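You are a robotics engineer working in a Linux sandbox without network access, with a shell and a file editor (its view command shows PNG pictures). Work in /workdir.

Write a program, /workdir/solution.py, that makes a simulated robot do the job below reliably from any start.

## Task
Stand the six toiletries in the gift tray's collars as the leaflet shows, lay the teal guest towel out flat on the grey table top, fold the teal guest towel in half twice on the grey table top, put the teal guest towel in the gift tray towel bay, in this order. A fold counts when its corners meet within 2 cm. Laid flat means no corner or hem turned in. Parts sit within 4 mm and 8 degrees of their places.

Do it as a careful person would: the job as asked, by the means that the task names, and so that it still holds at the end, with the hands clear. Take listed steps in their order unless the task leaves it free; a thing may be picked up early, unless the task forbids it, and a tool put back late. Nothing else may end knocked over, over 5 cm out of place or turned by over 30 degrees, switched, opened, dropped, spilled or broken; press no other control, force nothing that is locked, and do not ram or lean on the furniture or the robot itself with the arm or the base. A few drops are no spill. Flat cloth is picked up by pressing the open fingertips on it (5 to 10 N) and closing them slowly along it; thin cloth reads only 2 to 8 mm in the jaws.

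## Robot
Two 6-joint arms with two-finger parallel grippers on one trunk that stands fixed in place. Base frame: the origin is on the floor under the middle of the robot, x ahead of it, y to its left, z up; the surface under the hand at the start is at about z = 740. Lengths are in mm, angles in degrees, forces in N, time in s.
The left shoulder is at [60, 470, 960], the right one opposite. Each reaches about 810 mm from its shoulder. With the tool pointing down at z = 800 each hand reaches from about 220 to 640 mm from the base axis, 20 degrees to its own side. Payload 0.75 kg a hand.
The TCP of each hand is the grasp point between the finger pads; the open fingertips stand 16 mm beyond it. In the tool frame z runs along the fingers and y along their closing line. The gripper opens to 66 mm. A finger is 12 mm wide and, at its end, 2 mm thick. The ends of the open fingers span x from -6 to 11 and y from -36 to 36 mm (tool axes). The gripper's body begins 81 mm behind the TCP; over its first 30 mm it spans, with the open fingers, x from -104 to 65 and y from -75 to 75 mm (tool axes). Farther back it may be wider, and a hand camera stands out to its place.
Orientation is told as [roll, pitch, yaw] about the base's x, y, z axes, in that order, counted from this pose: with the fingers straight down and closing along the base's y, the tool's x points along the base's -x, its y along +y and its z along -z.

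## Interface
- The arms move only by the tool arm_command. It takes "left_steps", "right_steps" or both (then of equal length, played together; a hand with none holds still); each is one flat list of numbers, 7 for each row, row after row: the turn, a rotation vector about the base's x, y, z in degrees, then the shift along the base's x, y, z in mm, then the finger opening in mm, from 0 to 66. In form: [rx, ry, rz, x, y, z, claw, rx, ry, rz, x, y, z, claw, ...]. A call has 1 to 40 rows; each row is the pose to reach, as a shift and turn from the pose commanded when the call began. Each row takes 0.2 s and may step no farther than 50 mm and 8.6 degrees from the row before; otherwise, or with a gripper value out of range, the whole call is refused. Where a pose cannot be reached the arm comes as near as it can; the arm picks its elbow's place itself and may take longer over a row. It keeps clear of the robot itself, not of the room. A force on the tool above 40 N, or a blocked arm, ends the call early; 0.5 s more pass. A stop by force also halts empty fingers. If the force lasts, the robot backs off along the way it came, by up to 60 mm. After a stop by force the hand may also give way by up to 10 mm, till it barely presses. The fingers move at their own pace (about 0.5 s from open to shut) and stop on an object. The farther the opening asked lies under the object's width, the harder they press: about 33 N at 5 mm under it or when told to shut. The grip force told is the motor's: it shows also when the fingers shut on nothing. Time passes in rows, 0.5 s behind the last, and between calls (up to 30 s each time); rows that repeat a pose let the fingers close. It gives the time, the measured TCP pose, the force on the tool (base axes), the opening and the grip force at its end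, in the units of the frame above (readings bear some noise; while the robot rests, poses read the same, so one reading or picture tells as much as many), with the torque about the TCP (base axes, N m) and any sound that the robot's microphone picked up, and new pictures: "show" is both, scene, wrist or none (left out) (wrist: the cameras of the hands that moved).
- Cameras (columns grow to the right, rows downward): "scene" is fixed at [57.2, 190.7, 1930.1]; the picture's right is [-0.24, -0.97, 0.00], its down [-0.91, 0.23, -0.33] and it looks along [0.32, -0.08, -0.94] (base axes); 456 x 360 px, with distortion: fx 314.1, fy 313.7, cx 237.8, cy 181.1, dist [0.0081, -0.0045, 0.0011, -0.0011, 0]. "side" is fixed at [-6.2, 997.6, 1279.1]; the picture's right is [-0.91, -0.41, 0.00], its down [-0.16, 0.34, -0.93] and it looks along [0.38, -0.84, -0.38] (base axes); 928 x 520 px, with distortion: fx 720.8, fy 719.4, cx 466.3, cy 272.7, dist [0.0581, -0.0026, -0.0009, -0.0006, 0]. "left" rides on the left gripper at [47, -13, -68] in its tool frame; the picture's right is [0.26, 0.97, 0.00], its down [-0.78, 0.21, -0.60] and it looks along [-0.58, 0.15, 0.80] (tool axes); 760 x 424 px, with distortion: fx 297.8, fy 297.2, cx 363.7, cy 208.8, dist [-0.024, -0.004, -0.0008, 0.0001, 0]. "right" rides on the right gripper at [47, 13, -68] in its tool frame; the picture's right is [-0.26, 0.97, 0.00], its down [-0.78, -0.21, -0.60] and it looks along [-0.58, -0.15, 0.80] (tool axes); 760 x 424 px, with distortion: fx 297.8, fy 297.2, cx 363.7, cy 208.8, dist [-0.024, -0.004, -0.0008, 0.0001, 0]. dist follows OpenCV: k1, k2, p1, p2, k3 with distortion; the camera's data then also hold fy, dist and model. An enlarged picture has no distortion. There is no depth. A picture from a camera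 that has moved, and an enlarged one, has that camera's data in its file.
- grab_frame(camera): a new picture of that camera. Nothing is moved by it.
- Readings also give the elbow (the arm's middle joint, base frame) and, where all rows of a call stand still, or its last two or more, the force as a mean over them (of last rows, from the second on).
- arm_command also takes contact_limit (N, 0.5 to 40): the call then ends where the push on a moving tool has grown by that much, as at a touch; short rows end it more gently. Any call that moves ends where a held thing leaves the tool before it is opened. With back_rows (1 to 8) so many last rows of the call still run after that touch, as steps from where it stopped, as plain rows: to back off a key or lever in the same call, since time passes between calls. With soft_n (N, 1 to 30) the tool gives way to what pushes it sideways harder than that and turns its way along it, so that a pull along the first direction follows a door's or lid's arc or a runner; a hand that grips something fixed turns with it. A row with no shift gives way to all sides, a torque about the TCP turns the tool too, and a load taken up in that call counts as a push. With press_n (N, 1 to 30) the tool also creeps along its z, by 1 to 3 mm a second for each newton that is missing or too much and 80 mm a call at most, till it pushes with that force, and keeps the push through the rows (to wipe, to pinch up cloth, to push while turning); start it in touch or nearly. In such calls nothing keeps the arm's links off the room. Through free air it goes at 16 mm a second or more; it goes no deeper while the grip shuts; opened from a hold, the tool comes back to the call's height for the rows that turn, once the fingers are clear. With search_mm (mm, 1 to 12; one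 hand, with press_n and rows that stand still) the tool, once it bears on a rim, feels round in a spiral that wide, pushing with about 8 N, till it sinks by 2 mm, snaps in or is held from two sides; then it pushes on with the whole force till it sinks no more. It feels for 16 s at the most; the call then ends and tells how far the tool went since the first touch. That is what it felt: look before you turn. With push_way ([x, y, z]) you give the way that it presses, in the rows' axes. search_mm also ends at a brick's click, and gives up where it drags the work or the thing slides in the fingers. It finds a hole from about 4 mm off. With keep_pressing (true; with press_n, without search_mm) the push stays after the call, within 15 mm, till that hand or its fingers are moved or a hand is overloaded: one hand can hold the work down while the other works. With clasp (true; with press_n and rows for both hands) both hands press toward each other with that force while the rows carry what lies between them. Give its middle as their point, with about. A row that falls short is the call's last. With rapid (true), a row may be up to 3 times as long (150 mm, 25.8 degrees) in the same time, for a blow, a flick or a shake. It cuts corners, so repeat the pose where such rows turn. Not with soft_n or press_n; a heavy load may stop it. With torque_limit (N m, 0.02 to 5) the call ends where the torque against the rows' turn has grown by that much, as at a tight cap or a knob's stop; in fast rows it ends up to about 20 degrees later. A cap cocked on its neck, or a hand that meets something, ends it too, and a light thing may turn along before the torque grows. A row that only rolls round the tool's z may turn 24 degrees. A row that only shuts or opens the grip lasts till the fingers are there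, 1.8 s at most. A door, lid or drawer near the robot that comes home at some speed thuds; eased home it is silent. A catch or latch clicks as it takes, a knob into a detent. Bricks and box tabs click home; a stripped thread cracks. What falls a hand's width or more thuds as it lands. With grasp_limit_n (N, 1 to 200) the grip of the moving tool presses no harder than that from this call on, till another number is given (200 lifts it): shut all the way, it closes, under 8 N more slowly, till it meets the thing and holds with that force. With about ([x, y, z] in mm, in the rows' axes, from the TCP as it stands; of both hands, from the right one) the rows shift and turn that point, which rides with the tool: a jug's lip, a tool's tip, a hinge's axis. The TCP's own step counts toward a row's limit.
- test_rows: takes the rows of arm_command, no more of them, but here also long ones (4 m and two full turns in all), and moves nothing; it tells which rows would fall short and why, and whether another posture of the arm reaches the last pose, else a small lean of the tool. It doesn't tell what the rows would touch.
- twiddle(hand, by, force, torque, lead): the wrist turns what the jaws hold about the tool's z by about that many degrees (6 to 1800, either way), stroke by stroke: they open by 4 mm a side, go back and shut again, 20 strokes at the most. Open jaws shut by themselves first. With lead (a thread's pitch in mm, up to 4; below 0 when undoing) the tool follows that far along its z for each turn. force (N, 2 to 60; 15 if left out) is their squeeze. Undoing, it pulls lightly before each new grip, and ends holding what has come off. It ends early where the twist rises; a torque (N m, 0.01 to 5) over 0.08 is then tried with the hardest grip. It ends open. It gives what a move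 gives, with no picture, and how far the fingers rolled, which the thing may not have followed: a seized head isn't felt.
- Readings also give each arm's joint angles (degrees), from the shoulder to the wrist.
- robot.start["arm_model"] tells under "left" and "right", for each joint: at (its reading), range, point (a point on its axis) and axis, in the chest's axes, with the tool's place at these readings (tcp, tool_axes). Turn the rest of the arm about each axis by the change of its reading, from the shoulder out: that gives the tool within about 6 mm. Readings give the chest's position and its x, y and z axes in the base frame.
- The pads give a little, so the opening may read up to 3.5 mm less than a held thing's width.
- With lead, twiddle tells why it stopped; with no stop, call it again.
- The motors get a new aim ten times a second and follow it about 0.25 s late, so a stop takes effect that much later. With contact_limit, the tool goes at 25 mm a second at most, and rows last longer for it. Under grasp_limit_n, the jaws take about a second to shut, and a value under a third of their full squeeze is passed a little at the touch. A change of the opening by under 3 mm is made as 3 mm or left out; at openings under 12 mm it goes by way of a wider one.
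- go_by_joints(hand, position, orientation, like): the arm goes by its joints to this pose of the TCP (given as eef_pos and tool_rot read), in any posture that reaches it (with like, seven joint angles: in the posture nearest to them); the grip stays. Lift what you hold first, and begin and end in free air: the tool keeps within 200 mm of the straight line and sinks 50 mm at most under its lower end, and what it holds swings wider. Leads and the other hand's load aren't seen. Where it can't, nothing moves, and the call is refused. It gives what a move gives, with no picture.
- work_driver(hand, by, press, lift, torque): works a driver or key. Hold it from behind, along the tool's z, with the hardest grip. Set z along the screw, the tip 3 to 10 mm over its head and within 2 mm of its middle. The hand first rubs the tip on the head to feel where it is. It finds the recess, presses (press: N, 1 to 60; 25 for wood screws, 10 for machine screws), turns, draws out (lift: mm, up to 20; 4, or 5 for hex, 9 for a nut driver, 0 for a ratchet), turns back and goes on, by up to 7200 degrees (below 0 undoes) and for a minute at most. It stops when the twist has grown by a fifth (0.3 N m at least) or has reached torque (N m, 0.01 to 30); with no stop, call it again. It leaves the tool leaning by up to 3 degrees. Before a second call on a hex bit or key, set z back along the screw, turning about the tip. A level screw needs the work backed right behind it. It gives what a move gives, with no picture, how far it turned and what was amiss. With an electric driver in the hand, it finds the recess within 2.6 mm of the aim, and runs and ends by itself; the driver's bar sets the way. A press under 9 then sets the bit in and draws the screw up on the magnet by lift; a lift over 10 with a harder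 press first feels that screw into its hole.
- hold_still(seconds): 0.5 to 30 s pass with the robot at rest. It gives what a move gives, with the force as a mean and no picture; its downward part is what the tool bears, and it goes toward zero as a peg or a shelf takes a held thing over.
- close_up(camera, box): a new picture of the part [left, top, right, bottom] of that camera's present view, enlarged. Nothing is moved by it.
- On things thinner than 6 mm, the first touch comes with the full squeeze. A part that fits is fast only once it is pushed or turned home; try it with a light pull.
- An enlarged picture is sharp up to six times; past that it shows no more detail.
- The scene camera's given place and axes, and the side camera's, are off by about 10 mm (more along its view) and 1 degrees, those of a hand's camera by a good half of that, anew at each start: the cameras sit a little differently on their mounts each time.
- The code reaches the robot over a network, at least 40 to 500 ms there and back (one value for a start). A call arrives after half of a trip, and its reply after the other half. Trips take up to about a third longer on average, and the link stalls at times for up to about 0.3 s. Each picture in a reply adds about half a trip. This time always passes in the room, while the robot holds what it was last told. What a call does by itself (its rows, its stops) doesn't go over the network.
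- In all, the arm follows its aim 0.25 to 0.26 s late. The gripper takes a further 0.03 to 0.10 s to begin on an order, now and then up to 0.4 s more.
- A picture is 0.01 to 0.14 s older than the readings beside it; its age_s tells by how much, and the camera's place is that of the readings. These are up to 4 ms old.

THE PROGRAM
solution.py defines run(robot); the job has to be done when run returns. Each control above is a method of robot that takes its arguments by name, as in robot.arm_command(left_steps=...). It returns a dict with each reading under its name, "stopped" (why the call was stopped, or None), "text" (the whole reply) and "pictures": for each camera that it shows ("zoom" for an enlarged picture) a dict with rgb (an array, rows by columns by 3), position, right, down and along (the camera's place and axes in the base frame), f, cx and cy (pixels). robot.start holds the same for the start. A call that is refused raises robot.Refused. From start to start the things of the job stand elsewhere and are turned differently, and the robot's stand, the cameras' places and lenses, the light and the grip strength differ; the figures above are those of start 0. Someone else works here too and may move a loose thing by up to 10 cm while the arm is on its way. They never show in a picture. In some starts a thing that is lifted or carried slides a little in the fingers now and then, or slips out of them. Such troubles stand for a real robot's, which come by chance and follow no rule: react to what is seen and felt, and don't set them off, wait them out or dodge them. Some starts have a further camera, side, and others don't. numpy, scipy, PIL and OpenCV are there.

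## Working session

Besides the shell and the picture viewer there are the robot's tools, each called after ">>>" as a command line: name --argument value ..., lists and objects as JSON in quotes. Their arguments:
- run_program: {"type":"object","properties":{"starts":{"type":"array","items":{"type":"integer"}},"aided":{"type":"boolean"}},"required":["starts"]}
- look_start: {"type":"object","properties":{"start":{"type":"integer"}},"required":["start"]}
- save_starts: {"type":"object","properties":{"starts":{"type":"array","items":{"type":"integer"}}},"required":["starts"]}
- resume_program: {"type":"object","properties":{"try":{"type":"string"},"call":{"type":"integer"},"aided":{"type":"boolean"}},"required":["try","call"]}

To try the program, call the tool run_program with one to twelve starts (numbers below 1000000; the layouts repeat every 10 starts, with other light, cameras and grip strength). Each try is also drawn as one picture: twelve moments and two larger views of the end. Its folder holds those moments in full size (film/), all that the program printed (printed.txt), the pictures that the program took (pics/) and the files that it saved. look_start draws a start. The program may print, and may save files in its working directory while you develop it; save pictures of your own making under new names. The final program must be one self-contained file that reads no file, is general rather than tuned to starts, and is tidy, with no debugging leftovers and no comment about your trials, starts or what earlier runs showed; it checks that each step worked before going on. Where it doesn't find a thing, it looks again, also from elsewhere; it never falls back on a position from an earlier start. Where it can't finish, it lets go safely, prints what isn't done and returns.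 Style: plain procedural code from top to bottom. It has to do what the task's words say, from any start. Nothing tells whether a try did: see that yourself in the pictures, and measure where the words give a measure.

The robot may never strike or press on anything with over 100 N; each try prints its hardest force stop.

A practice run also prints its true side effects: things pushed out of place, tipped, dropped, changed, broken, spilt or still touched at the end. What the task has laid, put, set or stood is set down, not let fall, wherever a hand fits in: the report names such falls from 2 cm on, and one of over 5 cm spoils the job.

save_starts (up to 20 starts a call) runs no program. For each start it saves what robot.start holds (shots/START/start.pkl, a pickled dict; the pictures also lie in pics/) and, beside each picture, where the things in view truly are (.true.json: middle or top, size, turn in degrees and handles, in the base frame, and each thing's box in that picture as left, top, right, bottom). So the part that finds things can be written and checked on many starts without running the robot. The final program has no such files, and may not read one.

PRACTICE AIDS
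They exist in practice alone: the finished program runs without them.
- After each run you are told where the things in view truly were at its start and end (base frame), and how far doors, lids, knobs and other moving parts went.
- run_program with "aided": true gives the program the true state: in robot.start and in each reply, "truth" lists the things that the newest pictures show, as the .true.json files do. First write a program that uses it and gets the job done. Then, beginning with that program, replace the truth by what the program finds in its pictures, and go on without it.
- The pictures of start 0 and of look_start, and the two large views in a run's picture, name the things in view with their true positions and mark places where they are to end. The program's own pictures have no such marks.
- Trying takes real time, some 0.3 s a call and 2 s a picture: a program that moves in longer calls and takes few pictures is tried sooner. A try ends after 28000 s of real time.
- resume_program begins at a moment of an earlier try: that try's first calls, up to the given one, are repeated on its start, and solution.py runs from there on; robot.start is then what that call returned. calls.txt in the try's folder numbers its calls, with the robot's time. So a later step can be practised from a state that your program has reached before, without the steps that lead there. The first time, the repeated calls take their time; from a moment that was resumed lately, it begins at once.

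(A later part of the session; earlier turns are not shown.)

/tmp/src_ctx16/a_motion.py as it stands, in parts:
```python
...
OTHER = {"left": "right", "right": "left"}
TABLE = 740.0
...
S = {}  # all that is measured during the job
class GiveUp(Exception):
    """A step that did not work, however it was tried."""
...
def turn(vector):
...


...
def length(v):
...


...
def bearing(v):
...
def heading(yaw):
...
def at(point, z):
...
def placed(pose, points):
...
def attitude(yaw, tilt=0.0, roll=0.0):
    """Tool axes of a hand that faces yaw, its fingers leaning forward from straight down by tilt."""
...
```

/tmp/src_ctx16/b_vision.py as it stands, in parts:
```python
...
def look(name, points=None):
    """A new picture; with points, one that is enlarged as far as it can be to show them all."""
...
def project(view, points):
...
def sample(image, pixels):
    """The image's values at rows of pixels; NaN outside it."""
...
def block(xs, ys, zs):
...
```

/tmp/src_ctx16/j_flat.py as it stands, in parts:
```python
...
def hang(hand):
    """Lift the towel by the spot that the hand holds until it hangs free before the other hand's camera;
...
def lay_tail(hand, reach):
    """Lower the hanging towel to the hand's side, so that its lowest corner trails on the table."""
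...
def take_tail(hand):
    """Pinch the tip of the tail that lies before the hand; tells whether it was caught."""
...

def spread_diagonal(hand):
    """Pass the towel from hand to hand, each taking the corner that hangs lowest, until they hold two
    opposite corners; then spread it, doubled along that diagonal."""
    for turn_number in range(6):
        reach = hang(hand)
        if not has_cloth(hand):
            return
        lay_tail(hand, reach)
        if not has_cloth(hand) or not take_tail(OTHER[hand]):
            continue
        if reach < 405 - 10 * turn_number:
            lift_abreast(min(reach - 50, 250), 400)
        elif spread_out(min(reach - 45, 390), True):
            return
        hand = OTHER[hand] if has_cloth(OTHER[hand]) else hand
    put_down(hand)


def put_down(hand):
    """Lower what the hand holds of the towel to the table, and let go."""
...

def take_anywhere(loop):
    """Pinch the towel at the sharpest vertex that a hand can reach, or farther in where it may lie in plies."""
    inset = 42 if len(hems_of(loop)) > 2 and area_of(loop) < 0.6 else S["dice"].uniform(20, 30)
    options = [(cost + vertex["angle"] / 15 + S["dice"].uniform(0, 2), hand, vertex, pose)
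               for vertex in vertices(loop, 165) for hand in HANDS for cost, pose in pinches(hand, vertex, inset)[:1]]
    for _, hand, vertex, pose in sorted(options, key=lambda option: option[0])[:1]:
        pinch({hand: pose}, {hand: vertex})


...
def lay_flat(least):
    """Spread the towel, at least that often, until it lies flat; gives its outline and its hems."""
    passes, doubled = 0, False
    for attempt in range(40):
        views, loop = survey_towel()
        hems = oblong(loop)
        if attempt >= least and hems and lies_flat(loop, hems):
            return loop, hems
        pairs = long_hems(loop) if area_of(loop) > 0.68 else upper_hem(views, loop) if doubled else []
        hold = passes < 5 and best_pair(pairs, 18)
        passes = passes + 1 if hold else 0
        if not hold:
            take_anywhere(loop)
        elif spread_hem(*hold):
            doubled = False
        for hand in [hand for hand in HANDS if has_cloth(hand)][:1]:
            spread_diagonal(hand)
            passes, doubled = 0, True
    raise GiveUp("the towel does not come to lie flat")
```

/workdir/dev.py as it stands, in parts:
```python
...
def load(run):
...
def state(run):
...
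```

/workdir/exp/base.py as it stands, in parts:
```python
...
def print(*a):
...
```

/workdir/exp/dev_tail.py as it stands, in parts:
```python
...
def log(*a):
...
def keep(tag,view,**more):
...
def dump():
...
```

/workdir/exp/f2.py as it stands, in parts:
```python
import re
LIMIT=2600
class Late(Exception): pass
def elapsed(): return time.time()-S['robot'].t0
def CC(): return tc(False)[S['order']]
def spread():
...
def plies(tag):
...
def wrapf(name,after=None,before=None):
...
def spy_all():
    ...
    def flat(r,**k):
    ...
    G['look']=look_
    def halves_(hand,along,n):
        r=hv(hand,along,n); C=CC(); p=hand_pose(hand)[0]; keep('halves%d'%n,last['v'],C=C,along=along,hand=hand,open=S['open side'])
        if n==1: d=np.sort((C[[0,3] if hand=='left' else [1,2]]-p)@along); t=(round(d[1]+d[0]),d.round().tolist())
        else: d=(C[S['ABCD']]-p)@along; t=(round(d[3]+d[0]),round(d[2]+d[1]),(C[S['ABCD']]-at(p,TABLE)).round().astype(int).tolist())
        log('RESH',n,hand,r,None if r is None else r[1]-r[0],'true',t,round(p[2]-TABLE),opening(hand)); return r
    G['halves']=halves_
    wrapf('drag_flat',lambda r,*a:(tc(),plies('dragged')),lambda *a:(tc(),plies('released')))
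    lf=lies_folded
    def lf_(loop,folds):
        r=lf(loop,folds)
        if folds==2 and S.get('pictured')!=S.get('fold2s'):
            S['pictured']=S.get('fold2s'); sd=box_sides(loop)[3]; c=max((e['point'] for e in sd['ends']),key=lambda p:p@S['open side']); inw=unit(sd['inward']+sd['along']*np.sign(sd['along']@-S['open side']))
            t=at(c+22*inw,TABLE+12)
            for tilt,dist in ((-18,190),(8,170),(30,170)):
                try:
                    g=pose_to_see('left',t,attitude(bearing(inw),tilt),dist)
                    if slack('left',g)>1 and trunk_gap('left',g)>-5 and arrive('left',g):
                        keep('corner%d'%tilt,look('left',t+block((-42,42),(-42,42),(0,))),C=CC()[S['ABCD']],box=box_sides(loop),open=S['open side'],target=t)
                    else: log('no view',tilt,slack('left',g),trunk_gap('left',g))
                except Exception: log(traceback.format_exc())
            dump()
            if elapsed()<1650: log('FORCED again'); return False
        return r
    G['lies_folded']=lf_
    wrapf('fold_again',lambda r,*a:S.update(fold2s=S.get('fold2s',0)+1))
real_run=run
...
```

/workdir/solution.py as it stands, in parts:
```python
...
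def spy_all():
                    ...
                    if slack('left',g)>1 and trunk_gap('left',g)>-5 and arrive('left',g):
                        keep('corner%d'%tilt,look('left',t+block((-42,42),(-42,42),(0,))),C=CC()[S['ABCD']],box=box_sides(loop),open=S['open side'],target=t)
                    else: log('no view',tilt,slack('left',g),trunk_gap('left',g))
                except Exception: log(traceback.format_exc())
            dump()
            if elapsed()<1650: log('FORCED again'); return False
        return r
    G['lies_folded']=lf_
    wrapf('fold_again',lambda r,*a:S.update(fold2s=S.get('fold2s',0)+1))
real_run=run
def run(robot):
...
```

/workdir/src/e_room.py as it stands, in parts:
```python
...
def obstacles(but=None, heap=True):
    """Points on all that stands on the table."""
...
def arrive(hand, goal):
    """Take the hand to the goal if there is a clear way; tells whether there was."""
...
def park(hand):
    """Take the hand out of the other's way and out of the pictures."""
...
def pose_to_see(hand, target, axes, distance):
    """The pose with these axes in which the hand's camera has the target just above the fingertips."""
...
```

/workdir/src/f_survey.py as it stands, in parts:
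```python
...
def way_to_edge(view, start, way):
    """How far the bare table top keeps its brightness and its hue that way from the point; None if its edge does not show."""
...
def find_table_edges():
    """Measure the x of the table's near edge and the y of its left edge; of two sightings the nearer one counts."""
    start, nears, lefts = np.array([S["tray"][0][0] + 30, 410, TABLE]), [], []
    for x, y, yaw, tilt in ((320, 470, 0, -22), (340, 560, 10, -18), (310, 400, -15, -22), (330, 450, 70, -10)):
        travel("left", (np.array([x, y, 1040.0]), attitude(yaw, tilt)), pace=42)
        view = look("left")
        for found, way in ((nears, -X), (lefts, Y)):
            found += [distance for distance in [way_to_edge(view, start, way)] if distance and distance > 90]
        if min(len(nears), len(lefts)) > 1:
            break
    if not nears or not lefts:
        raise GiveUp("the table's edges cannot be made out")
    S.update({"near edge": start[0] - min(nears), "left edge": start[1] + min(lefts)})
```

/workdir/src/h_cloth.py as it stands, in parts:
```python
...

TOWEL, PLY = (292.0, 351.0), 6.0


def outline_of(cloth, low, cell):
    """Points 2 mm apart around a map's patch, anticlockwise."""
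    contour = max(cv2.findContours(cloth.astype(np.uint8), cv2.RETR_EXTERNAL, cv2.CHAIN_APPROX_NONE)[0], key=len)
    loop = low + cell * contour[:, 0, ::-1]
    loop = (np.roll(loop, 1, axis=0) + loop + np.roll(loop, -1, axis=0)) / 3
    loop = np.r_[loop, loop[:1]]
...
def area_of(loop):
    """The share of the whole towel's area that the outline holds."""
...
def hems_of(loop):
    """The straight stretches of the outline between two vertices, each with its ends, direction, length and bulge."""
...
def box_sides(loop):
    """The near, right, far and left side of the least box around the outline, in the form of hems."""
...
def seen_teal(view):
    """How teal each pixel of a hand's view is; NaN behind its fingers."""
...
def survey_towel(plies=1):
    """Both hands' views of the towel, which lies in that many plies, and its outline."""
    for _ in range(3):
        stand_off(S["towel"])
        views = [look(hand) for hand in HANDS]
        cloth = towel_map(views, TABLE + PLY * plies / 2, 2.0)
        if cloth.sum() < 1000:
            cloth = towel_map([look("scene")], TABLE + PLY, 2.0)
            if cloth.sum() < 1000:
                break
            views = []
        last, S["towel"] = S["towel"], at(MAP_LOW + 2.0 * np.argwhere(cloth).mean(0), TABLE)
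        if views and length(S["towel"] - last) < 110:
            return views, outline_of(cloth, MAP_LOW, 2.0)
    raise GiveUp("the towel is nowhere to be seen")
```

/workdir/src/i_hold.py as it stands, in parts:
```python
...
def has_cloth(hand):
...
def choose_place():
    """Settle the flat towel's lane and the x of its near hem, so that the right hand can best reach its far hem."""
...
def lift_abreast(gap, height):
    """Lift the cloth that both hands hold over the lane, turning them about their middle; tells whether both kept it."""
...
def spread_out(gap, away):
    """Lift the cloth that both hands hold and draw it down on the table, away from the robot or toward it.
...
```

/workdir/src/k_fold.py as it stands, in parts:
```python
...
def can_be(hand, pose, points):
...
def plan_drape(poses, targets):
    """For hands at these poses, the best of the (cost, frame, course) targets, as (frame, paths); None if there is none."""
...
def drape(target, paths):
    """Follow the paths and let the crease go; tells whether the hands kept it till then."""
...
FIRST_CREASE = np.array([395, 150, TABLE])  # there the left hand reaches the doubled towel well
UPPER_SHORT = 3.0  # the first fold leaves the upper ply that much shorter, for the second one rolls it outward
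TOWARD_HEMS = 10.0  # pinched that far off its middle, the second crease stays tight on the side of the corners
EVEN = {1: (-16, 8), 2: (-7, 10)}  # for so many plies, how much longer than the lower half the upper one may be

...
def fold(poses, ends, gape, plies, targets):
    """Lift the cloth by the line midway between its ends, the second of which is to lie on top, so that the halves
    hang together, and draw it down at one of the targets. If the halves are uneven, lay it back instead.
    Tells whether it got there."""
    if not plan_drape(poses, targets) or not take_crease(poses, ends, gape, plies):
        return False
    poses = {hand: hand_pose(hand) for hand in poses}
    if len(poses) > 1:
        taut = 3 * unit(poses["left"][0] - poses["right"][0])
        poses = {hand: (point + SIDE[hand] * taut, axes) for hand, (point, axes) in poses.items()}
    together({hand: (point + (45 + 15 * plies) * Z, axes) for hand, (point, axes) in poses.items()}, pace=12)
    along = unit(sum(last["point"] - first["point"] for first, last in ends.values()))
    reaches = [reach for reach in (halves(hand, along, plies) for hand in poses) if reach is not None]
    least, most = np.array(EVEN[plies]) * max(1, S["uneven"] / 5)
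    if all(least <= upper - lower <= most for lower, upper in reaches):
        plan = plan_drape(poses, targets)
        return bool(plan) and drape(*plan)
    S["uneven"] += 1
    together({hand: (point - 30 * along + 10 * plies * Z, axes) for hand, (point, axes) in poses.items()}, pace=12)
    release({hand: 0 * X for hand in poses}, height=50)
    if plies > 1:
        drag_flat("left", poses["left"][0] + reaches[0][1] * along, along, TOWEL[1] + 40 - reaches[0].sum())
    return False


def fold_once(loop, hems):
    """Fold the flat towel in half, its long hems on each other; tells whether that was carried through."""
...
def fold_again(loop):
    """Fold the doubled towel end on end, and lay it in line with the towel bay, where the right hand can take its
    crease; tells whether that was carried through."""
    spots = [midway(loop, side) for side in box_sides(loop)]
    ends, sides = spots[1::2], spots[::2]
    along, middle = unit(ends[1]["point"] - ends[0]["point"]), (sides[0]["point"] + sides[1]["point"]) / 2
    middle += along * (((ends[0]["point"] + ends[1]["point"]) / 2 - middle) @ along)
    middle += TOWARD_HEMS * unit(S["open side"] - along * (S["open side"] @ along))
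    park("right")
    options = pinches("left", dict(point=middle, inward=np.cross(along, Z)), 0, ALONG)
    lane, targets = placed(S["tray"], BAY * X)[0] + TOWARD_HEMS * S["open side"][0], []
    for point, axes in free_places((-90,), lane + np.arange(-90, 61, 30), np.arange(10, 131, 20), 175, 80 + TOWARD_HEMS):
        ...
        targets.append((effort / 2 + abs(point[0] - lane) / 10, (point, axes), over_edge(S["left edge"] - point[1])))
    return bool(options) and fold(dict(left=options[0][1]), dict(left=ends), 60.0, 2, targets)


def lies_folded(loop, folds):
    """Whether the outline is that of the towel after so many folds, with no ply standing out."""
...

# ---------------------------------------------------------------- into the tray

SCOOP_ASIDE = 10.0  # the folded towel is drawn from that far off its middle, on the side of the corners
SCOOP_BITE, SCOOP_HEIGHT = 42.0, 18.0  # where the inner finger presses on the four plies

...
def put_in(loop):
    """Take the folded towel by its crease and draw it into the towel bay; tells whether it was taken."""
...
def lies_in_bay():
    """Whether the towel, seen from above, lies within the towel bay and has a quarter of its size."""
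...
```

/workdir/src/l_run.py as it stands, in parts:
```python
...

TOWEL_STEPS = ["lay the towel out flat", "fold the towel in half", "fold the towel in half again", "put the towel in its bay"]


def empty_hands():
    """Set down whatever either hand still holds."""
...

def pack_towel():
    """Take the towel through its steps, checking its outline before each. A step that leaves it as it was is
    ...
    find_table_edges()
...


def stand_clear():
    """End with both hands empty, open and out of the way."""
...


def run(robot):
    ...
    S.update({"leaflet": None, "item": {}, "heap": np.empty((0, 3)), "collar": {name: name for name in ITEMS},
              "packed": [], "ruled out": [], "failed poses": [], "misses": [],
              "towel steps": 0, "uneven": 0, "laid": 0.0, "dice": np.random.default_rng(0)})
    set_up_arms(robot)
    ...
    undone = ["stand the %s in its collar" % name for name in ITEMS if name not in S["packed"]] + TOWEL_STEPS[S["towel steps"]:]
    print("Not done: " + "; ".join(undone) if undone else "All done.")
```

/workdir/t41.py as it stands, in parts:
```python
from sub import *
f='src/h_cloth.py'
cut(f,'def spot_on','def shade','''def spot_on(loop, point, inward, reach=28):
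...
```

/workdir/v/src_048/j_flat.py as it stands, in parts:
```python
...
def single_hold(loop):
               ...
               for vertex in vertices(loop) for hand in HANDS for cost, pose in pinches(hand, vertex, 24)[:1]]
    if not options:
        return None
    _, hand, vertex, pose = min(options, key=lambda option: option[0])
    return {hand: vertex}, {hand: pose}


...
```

View /workdir/v/a.png

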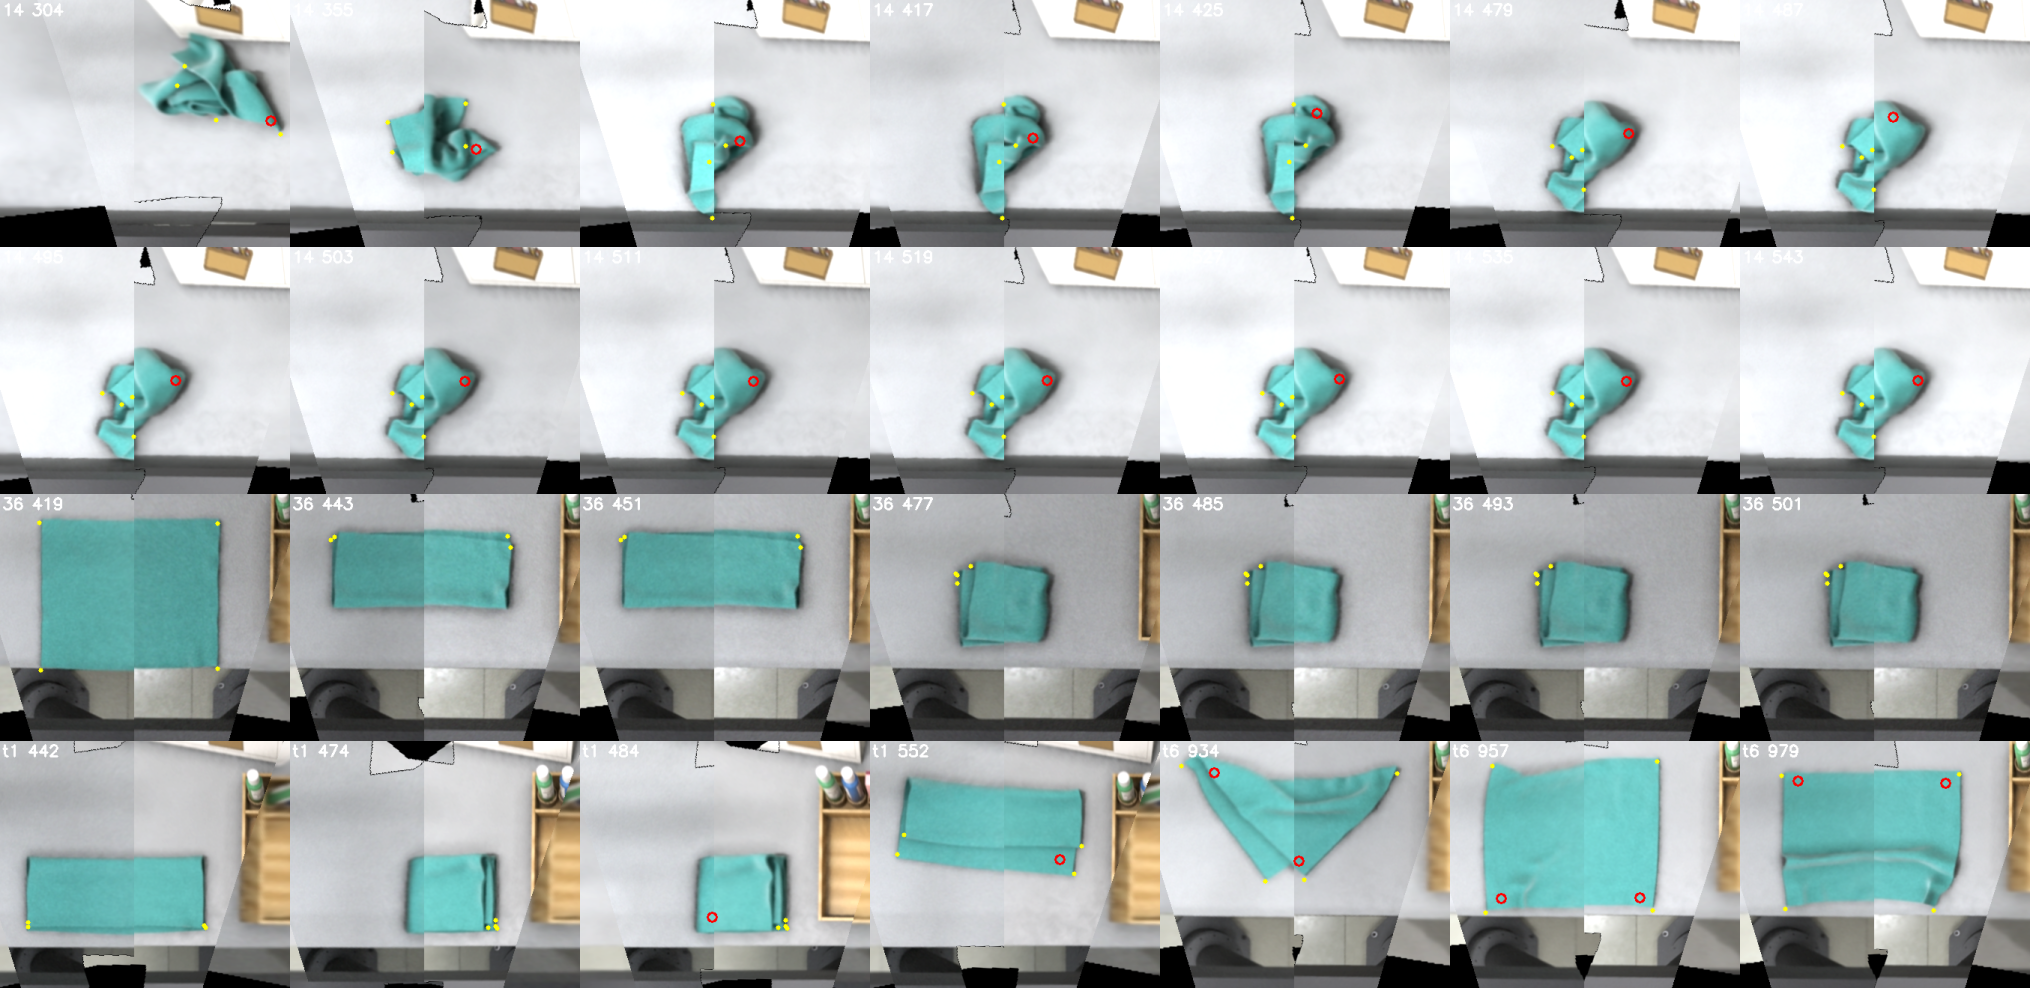

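```bash
cd /workdir; cp -r src /tmp/src_ctx18; head -30 src/a_motion.py; python3 - <<'E'
def sub(f,a,b):
    s=open('src/'+f).read(); assert s.count(a)==1,(f,a,s.count(a)); open('src/'+f,'w').write(s.replace(a,b))
sub('k_fold.py','''UPPER_SHORT = 3.0  # the first fold leaves the upper ply that much shorter, for the second one rolls it outward
''','''UPPER_SHORT = 8.0  # the first fold leaves the upper ply that much shorter, for the second one rolls it outward
UPPER_LONG = 6.0  # the second fold leaves the upper half that much longer, for it slides back on the way to the bay
PINCH_ROLL = 2.5  # the arm yields as it presses; rolled that far against it, both fingertips bear alike
''')
sub('k_fold.py','EVEN = {1: (-16, 8), 2: (-7, 10)}','EVEN = {1: (-17, 4), 2: (-8, 12)}')
sub('k_fold.py','''        plan = plan_drape(poses, targets)
        return bool(plan) and drape(*plan)
''','''        plan, S["uneven"] = plan_drape(poses, targets), 0
        return bool(plan) and drape(*plan)
''')
sub('k_fold.py','''    return bool(options) and fold(dict(left=options[0][1]), dict(left=ends), 60.0, 2, targets)
''','''    if not options:
        return False
    pose = options[0][1][0] - UPPER_LONG / 2 * along, turn(PINCH_ROLL * np.cross(along, Z)) @ options[0][1][1]
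    return fold(dict(left=pose), dict(left=ends), 60.0, 2, targets)
''')
sub('k_fold.py','''

# ---------------------------------------------------------------- into the tray
''','''

def corner_gap(loop):
    """How far apart the corners of the twice folded towel lie: the outermost ones show in its outline from close by,
    and the top ply's is where its smooth face ends. Infinite if they cannot be seen."""
    end, points = box_sides(loop)[3], obstacles(heap=False)
    corner = max((tip["point"] for tip in end["ends"]), key=lambda point: point @ S["open side"])
    frame = corner, np.c_[end["along"] * np.sign(end["along"] @ S["open side"]), -end["inward"], Z]
    middle, grid = placed(frame, np.array([-16, -16, 2 * PLY])), block(*[np.arange(-55, 15, 0.5)] * 2, (0,))
    poses = (pose_to_see("left", middle, attitude(bearing(middle - corner) + askew, tilt), 185)
             for tilt in (-12, 0, 12) for askew in (0, 25, -25, 50, -50, 80, -80))
    if not any(can_be("left", pose, points) and arrive("left", pose) for pose in poses):
        return np.inf
    view = look("left", middle + block((-42, 42), (-42, 42), (0,)))
    teal, colour = (sample(image, project(view, placed(frame, grid + height * Z).reshape(140, 140, 3)))
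                    for image, height in ((seen_teal(view), 2 * PLY), (view["rgb"], 4 * PLY)))
    slope = np.hypot(*np.gradient(np.log(cv2.GaussianBlur(colour, (0, 0), 1.0) + 15), axis=(0, 1))).max(-1)
    cloth, smooth = (cv2.morphologyEx(mask.astype(np.uint8), cv2.MORPH_OPEN, np.ones((size, size)))
                     for mask, size in ((teal > 0.03, 3), (slope < 0.01 + 1.5 * np.nanmedian(slope[:40, :40]), 7)))
    faces = cv2.connectedComponents(smooth, connectivity=4)[1]
    top = faces == 1 + np.bincount(faces[:40, :40].ravel(), minlength=2)[1:].argmax()
    if not cloth.any() or not top.any():
        return np.inf
    tips = [max(grid[mask.ravel() > 0], key=lambda point: point @ heading(angle)) + blur * heading(angle)
            for mask, angle, blur in ((cloth, 20, 0), (cloth, 70, 0), (top, 45, 3))]
    return max(length(a - b) for a in tips for b in tips)


# ---------------------------------------------------------------- into the tray
''')
sub('j_flat.py','''def take_anywhere(loop):
    """Pinch the towel at the sharpest vertex that a hand can reach, or farther in where it may lie in plies."""
    inset = 42 if len(hems_of(loop)) > 2 and area_of(loop) < 0.6 else S["dice"].uniform(20, 30)
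    options = [(cost + vertex["angle"] / 15 + S["dice"].uniform(0, 2), hand, vertex, pose)
''','''def take_anywhere(loop, misses):
    """Pinch the towel at the sharpest vertex that a hand can reach, or farther in where it may lie in plies.
    The more misses there were, the more the choice is left to chance."""
    inset = 42 if len(hems_of(loop)) > 2 and area_of(loop) < 0.6 else S["dice"].uniform(20, 30)
    options = [(cost + vertex["angle"] / 15 + S["dice"].uniform(0, 2 + 6 * misses), hand, vertex, pose)
''')
sub('j_flat.py','''    passes, doubled = 0, False
    for attempt in range(40):
''','''    passes, misses, doubled = 0, 0, False
    for attempt in range(60):
''')
sub('j_flat.py','''        passes = passes + 1 if hold else 0
        if not hold:
            take_anywhere(loop)
''','''        passes = passes + 1 if hold else 0
        if not hold:
            take_anywhere(loop, misses)
            misses += 1
''')
sub('j_flat.py','''            spread_diagonal(hand)
            passes, doubled = 0, True
''','''            doubled = spread_diagonal(hand)
            passes, misses = 0, 0 if doubled else misses
''')
sub('j_flat.py','''    opposite corners; then spread it, doubled along that diagonal."""
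    for turn_number in range(6):
        reach = hang(hand)
        if not has_cloth(hand):
            return
        lay_tail(hand, reach)
        if not has_cloth(hand) or not take_tail(OTHER[hand]):
            continue
        if reach < 405 - 10 * turn_number:
            lift_abreast(min(reach - 50, 250), 400)
        elif spread_out(min(reach - 45, 390), True):
            return
        hand = OTHER[hand] if has_cloth(OTHER[hand]) else hand
    put_down(hand)
''','''    opposite corners; then spread it, doubled along that diagonal. Tells whether it got that far."""
    misses = 0
    for turn_number in range(6):
        reach = hang(hand)
        if has_cloth(hand):
            lay_tail(hand, reach)
        if not has_cloth(hand):
            return False
        misses = 0 if take_tail(OTHER[hand]) else misses + 1
        if misses > 1:
            break
        if not misses and reach < 405 - 10 * turn_number:
            lift_abreast(min(reach - 50, 250), 400)
        elif not misses and spread_out(min(reach - 45, 390), True):
            return True
        hand = OTHER[hand] if has_cloth(OTHER[hand]) else hand
    put_down(hand)
    return False
''')
sub('h_cloth.py','''    """Both hands' views of the towel, which lies in that many plies, and its outline."""
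''','''    """Both hands' views of the towel, which lies in that many plies, and its outline."""
    if hours() > TIME_LIMIT:
        raise GiveUp("the time is up")
''')
sub('h_cloth.py','''TOWEL, PLY = (292.0, 351.0), 6.0

''','''TOWEL, PLY = (292.0, 351.0), 6.0
PATIENCE, TIME_LIMIT = 3.5, 6.5  # hours, after which a looser fold is taken to the bay, and after which the work stops


def hours():
    return (time.monotonic() - S["begun"]) / 3600

''')
s=open('src/l_run.py').read()
i=s.index('def pack_towel'); j=s.index('def stand_clear')
s=s[:i]+'''def fold_holds(loop, folds):
    """Whether the towel lies in that many folds, neatly enough to go on."""
    if not lies_folded(loop, folds):
        return False
    S["gap"] = corner_gap(loop) if folds == 2 else 0
    return min(S["gap"], 35) <= FOLD_GAP * max(1, hours() / PATIENCE) ** 2


def pack_towel():
    """Take the towel through its steps, checking how it lies before each. A step that leaves it as it was is
    tried again; one that spoils it, or that keeps failing, leads back to laying it flat."""
    S.update(towel=at(S["heap"].mean(0), TABLE) if len(S["heap"]) else np.array([400, 0, TABLE]), heap=np.empty((0, 3)))
    find_table_edges()
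    park("left")
    choose_place()
    failures = 0
    while S["towel steps"] < len(TOWEL_STEPS):
        if S["towel steps"] < 2:
            S["towel steps"] = 0
            loop, hems = lay_flat(least=int(failures > 0))
            S["towel steps"] = 1
            worked = fold_once(loop, hems)
        else:
            folds = S["towel steps"] - 1
            loop = survey_towel(2 * folds)[1]
            if failures > 3 or not fold_holds(loop, folds):
                S["towel steps"], failures = 0, 0
                continue
            worked = fold_again(loop) if folds == 1 else put_in(loop) and lies_in_bay()
        empty_hands()
        S["towel steps"] += bool(worked)
        failures = 0 if worked else failures + 1


'''+s[j:]
s=s.replace('''"put the towel in its bay"]
''','''"put the towel in its bay"]
FOLD_GAP = 20.0
''')
s=s.replace('''"towel steps": 0, "uneven": 0, "laid": 0.0, "dice": np.random.default_rng(0)})''','''"towel steps": 0, "uneven": 0, "laid": 0.0, "gap": 0,
              "dice": np.random.default_rng(0), "begun": time.monotonic()})''').replace('''"misses": [],
              "towel steps"''','''"misses": [], "towel steps"''')
s=s.replace('''    print("Not done''','''    if S["towel steps"] > 2 and S["gap"] > FOLD_GAP:
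        undone.append("make the towel's corners meet within %.0f mm (measured: %.0f)" % (FOLD_GAP, S["gap"]))
    print("Not done''')
open('src/l_run.py','w').write(s)
E
tail -22 src/l_run.py; cat chk.py
```

```text
"""Pack the gift tray: six toiletries into their collars, then the towel spread, folded and laid in.

Lengths are in mm and angles in degrees, in the base frame. A pose is a pair (point, axes).
A hand's pose is that of the point midway between its fingertips.
"""
import cv2
import numpy as np
from scipy.optimize import least_squares
from scipy.spatial import ConvexHull

HANDS = ("left", "right")
SIDE = {"left": 1, "right": -1}
OTHER = {"left": "right", "right": "left"}
TABLE = 740.0
X, Y, Z = np.eye(3)
S = {}  # all that is measured during the job


class GiveUp(Exception):
    """A step that did not work, however it was tried."""


# ---------------------------------------------------------------- geometry

def turn(vector):
    return cv2.Rodrigues(np.radians(np.asarray(vector, float)))[0]


def turn_of(axes):
    return np.degrees(cv2.Rodrigues(axes)[0].ravel())
    S.update({"leaflet": None, "item": {}, "heap": np.empty((0, 3)), "collar": {name: name for name in ITEMS},
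              "packed": [], "ruled out": [], "failed poses": [], "misses": [], "towel steps": 0, "uneven": 0, "laid": 0.0, "gap": 0,
              "dice": np.random.default_rng(0), "begun": time.monotonic()})
    set_up_arms(robot)
    set_up_cameras(robot)
    learn_balance(view_of("scene", robot.start["pictures"]["scene"]))
    try:
        learn_the_rig()
        take_stock()
        read_leaflet()
        for name in ITEMS:
            pack(name)
        pack_towel()
        for name in ITEMS:
            check_collars([name])
    except (GiveUp, robot.Refused) as trouble:
        print("Stopped:", trouble)
    stand_clear()
    undone = ["stand the %s in its collar" % name for name in ITEMS if name not in S["packed"]] + TOWEL_STEPS[S["towel steps"]:]
    if S["towel steps"] > 2 and S["gap"] > FOLD_GAP:
        undone.append("make the towel's corners meet within %.0f mm (measured: %.0f)" % (FOLD_GAP, S["gap"]))
    print("Not done: " + "; ".join(undone) if undone else "All done.")
import ast,glob,builtins,re,collections
src=''.join(open(f).read() for f in sorted(glob.glob('src/[a-z]_*.py'))); t=ast.parse(src)
top=[]
for n in t.body:
    if isinstance(n,(ast.FunctionDef,ast.ClassDef)): top.append(n.name)
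    elif isinstance(n,ast.Assign): top+=[x.id for tt in n.targets for x in ast.walk(tt) if isinstance(x,ast.Name)]
    elif isinstance(n,(ast.Import,ast.ImportFrom)): top+=[a.asname or a.name for a in n.names]
print('dups',[k for k,v in collections.Counter(top).items() if v>1])
loads=collections.Counter(x.id for x in ast.walk(t) if isinstance(x,ast.Name) and isinstance(x.ctx,ast.Load))
print('unused',[k for k in top if not loads[k]])
for f in t.body:
    if isinstance(f,ast.FunctionDef):
        loc={x.id for x in ast.walk(f) if isinstance(x,ast.Name) and not isinstance(x.ctx,ast.Load)}|{x.arg for x in ast.walk(f) if isinstance(x,ast.arg)}|{x.name for x in ast.walk(f) if isinstance(x,(ast.FunctionDef,ast.ExceptHandler))}
        ld={x.id for x in ast.walk(f) if isinstance(x,ast.Name) and isinstance(x.ctx,ast.Load)}
        u=ld-loc-set(top)-set(dir(builtins))
        if u: print('undefined',f.name,u)
        un=loc-ld-{'_',f.name}
        if un: print('unused local',f.name,un)
print('long',[i+1 for i,l in enumerate(src.splitlines()) if len(l)>135])
```

```bash
cd /workdir; python3 - <<'E'
def sub(f,a,b):
    s=open(f).read(); assert s.count(a)==1,(f,a,s.count(a)); open(f,'w').write(s.replace(a,b))
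sub('src/a_motion.py','import cv2\n','import time\n\nimport cv2\n')
sub('src/l_run.py','''"misses": [], "towel steps": 0, "uneven": 0, "laid": 0.0, "gap": 0,
              "dice"''','''"misses": [],
              "towel steps": 0, "uneven": 0, "laid": 0.0, "gap": 0, "dice"''')
s=open('exp/f2.py').read()
i=s.index('    lf=lies_folded'); j=s.index("    wrapf('fold_again',lambda r,*a:S.update(fold2s")
s=s[:i]+'''    def gapped(r,loop):
        C=CC()[S['ABCD']]; keep('corner %.0f/%.0f'%(r,spread()),last['v'],C=C,loop2=loop,open=S['open side']); log('RESG gap',round(r,1),'true',spread(),round(elapsed())); dump()
    wrapf('corner_gap',gapped)
'''+s[j:]
s=s.replace('LIMIT=2600','LIMIT=4700; PATIENCE=1.05').replace('700*(S','600*(S')
open('exp/f3.py','w').write(s)
E
python3 chk.py; cat > t71.py <<'E'
exec(open('dev.py').read())
def arrive(h,p):
    global POSE; POSE=p; return True
for run in ('076_start40','076_start41','076_start48'):
    K=load(run); S['reply']=pickle.load(open(f'runs/{run}/state.pkl','rb'))['reply']
    loop=[k for k in K if k.get('tag')=='F2'][0]['loop']
    for k in K:
        if str(k.get('tag')).startswith('corner'):
            look=lambda *a:k; t=time.time(); print(run,k['tag'],round(corner_gap(loop),1),POSE[0],round(time.time()-t,2))
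for run,xs,o in (('076_start44',(215,232,250,270),-1),('076_start45',(215,232,250,270),-1),('076_start46',(400,470,540,570),1),('076_start49',(400,470,520),1)):
    state(run); S['open side']=o*X
    for x in xs:
        row=[]
        for y in (180,230,280,330):
            loop=outline_of(np.pad(np.ones((75,92)),2),np.array([x-(150 if o>0 else 0),y-184.]),2.0); POSE=None
            def look(*a): raise StopIteration
            try: corner_gap(loop); row.append('none')
            except StopIteration: row.append((round(bearing(-POSE[1][:,0])),round(np.degrees(np.arccos(-POSE[1][2,2]))),round(POSE[0][2])))
        print(run,x,row)
E
python3 t71.py
```

```text
dups []
unused []
unused local arrive {None}
unused local find_table_edges {'found'}
unused local stand_clear {None}
long [2248, 2256]
076_start40 corner-18 21.3 [367.92 245.   839.69] 0.3
076_start40 corner8 21.0 [367.92 245.   839.69] 0.3
076_start40 corner30 22.9 [367.92 245.   839.69] 0.33
076_start41 corner-18 32.5 [449.15 234.18 839.81] 0.25
076_start41 corner8 31.8 [449.15 234.18 839.81] 0.25
076_start41 corner30 30.1 [449.15 234.18 839.81] 0.26
076_start48 corner-18 32.3 [396.58 251.46 839.74] 0.26
076_start48 corner8 31.6 [396.58 251.46 839.74] 0.25
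076_start48 corner30 31.3 [396.58 251.46 839.74] 0.25
076_start44 215 [(-20, 12, 840), (-20, 12, 840), (-20, 12, 840), (-20, 12, 840)]
076_start44 232 [(-45, 12, 840), (-45, 12, 840), (-45, 12, 840), (-45, 12, 840)]
076_start44 250 [(-45, 12, 840), (-45, 12, 840), (-45, 12, 840), (-45, 12, 840)]
076_start44 270 [(-45, 12, 840), (-45, 12, 840), (-45, 12, 840), (-45, 12, 840)]
076_start45 215 [(-20, 12, 839), (-20, 12, 839), (-20, 12, 839), (-20, 12, 839)]
076_start45 232 [(-45, 12, 839), (-45, 12, 839), (-45, 12, 839), (-45, 12, 839)]
076_start45 250 [(-45, 12, 839), (-45, 12, 839), (-45, 12, 839), (-45, 12, 839)]
076_start45 270 [(-45, 12, 839), (-45, 12, 839), (-45, 12, 839), (-45, 12, 839)]
076_start46 400 [(-135, 12, 840), (-135, 12, 840), (-135, 12, 840), (-135, 12, 840)]
076_start46 470 [(-135, 12, 840), (-135, 12, 840), (-135, 12, 840), (-135, 12, 840)]
076_start46 540 [(-135, 12, 840), (-135, 12, 840), (-135, 12, 840), (-135, 12, 840)]
076_start46 570 [(-135, 12, 840), (-135, 12, 840), (-135, 12, 840), (-135, 12, 840)]
076_start49 400 [(-135, 12, 840), (-135, 12, 840), (-135, 12, 840), (-135, 12, 840)]
076_start49 470 [(-135, 12, 840), (-135, 12, 840), (-135, 12, 840), (-135, 12, 840)]
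076_start49 520 [(-135, 12, 840), (-135, 12, 840), (-135, 12, 840), (-135, 12, 840)]
```

```bash
cd /workdir; python3 - <<'E'
def sub(f,a,b):
    s=open(f).read(); assert s.count(a)==1,(f,a,s.count(a)); open(f,'w').write(s.replace(a,b))
sub('src/f_survey.py','''        for found, way in ((nears, -X), (lefts, Y)):
            found += [distance for distance in [way_to_edge(view, start, way)] if distance and distance > 90]
''','''        for found, way in ((nears, -X), (lefts, Y)):
            distance = way_to_edge(view, start, way)
            if distance and distance > 90:
                found.append(distance)
''')
sub('exp/f3.py','LIMIT=4700; PATIENCE=1.05','LIMIT=4300; PATIENCE=1.0')
sub('exp/f3.py','600*(S','450*(S')
sub('exp/f3.py',"""    wrapf('fold_again',lambda r,*a:S.update(fold2s=S.get('fold2s',0)+1))
""","")
E
python3 chk.py; python3 mk.py; sed -n '2250p;2258p' solution.py; python3 mk.py exp/f3.py; tail -22 exp/f3.py | cut -c1-200; grep -n "def hang_\|def take_tail_\|def lift_\|def pinch_0" exp/dev_tail.py; python3 -c "
import solution"
```

```text
dups []
unused []
unused local arrive {None}
unused local stand_clear {None}
long [2250, 2258]
2586 lines
            and not (np.abs(placed(inverse(frame), points)[:, :2] + [reach / 2 + 8, 0]) < [reach / 2 + 32, half_width + 15]).all(1).any()]
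    together(*({hand: (point + 16 * ahead + height * Z, axes) for hand, (point, axes) in poses.items()} for height in (30, 100)), pace=14)
2805 lines
        tg(*st,**k)
    G['together']=together_
    hv=halves; lk=look; last={}
    def look_(*a): last['v']=lk(*a); return last['v']
    G['look']=look_
    def halves_(hand,along,n):
        r=hv(hand,along,n); C=CC(); p=hand_pose(hand)[0]; keep('halves%d'%n,last['v'],C=C,along=along,hand=hand,open=S['open side'])
        if n==1: d=np.sort((C[[0,3] if hand=='left' else [1,2]]-p)@along); t=(round(d[1]+d[0]),d.round().tolist())
        else: d=(C[S['ABCD']]-p)@along; t=(round(d[3]+d[0]),round(d[2]+d[1]),(C[S['ABCD']]-at(p,TABLE)).round().astype(int).tolist())
        log('RESH',n,hand,r,None if r is None else r[1]-r[0],'true',t,round(p[2]-TABLE),opening(hand)); return r
    G['halves']=halves_
    wrapf('drag_flat',lambda r,*a:(tc(),plies('dragged')),lambda *a:(tc(),plies('released')))
    def gapped(r,loop):
        C=CC()[S['ABCD']]; keep('corner %.0f/%.0f'%(r,spread()),last['v'],C=C,loop2=loop,open=S['open side']); log('RESG gap',round(r,1),'true',spread(),round(elapsed())); dump()
    wrapf('corner_gap',gapped)
real_run=run
def run(robot):
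    robot=Proxy(robot); spy_all()
    try: real_run(robot)
    except Late: log('LATE')
    except Exception: log(traceback.format_exc()); print('failed')
    log('END',robot.n,round(elapsed())); dump(); save_state('state.pkl')
111:    def pinch_0(goals,*a):
115:    def hang_(hand):
118:    def take_tail_(hand):
120:    def lift_(*a):
```

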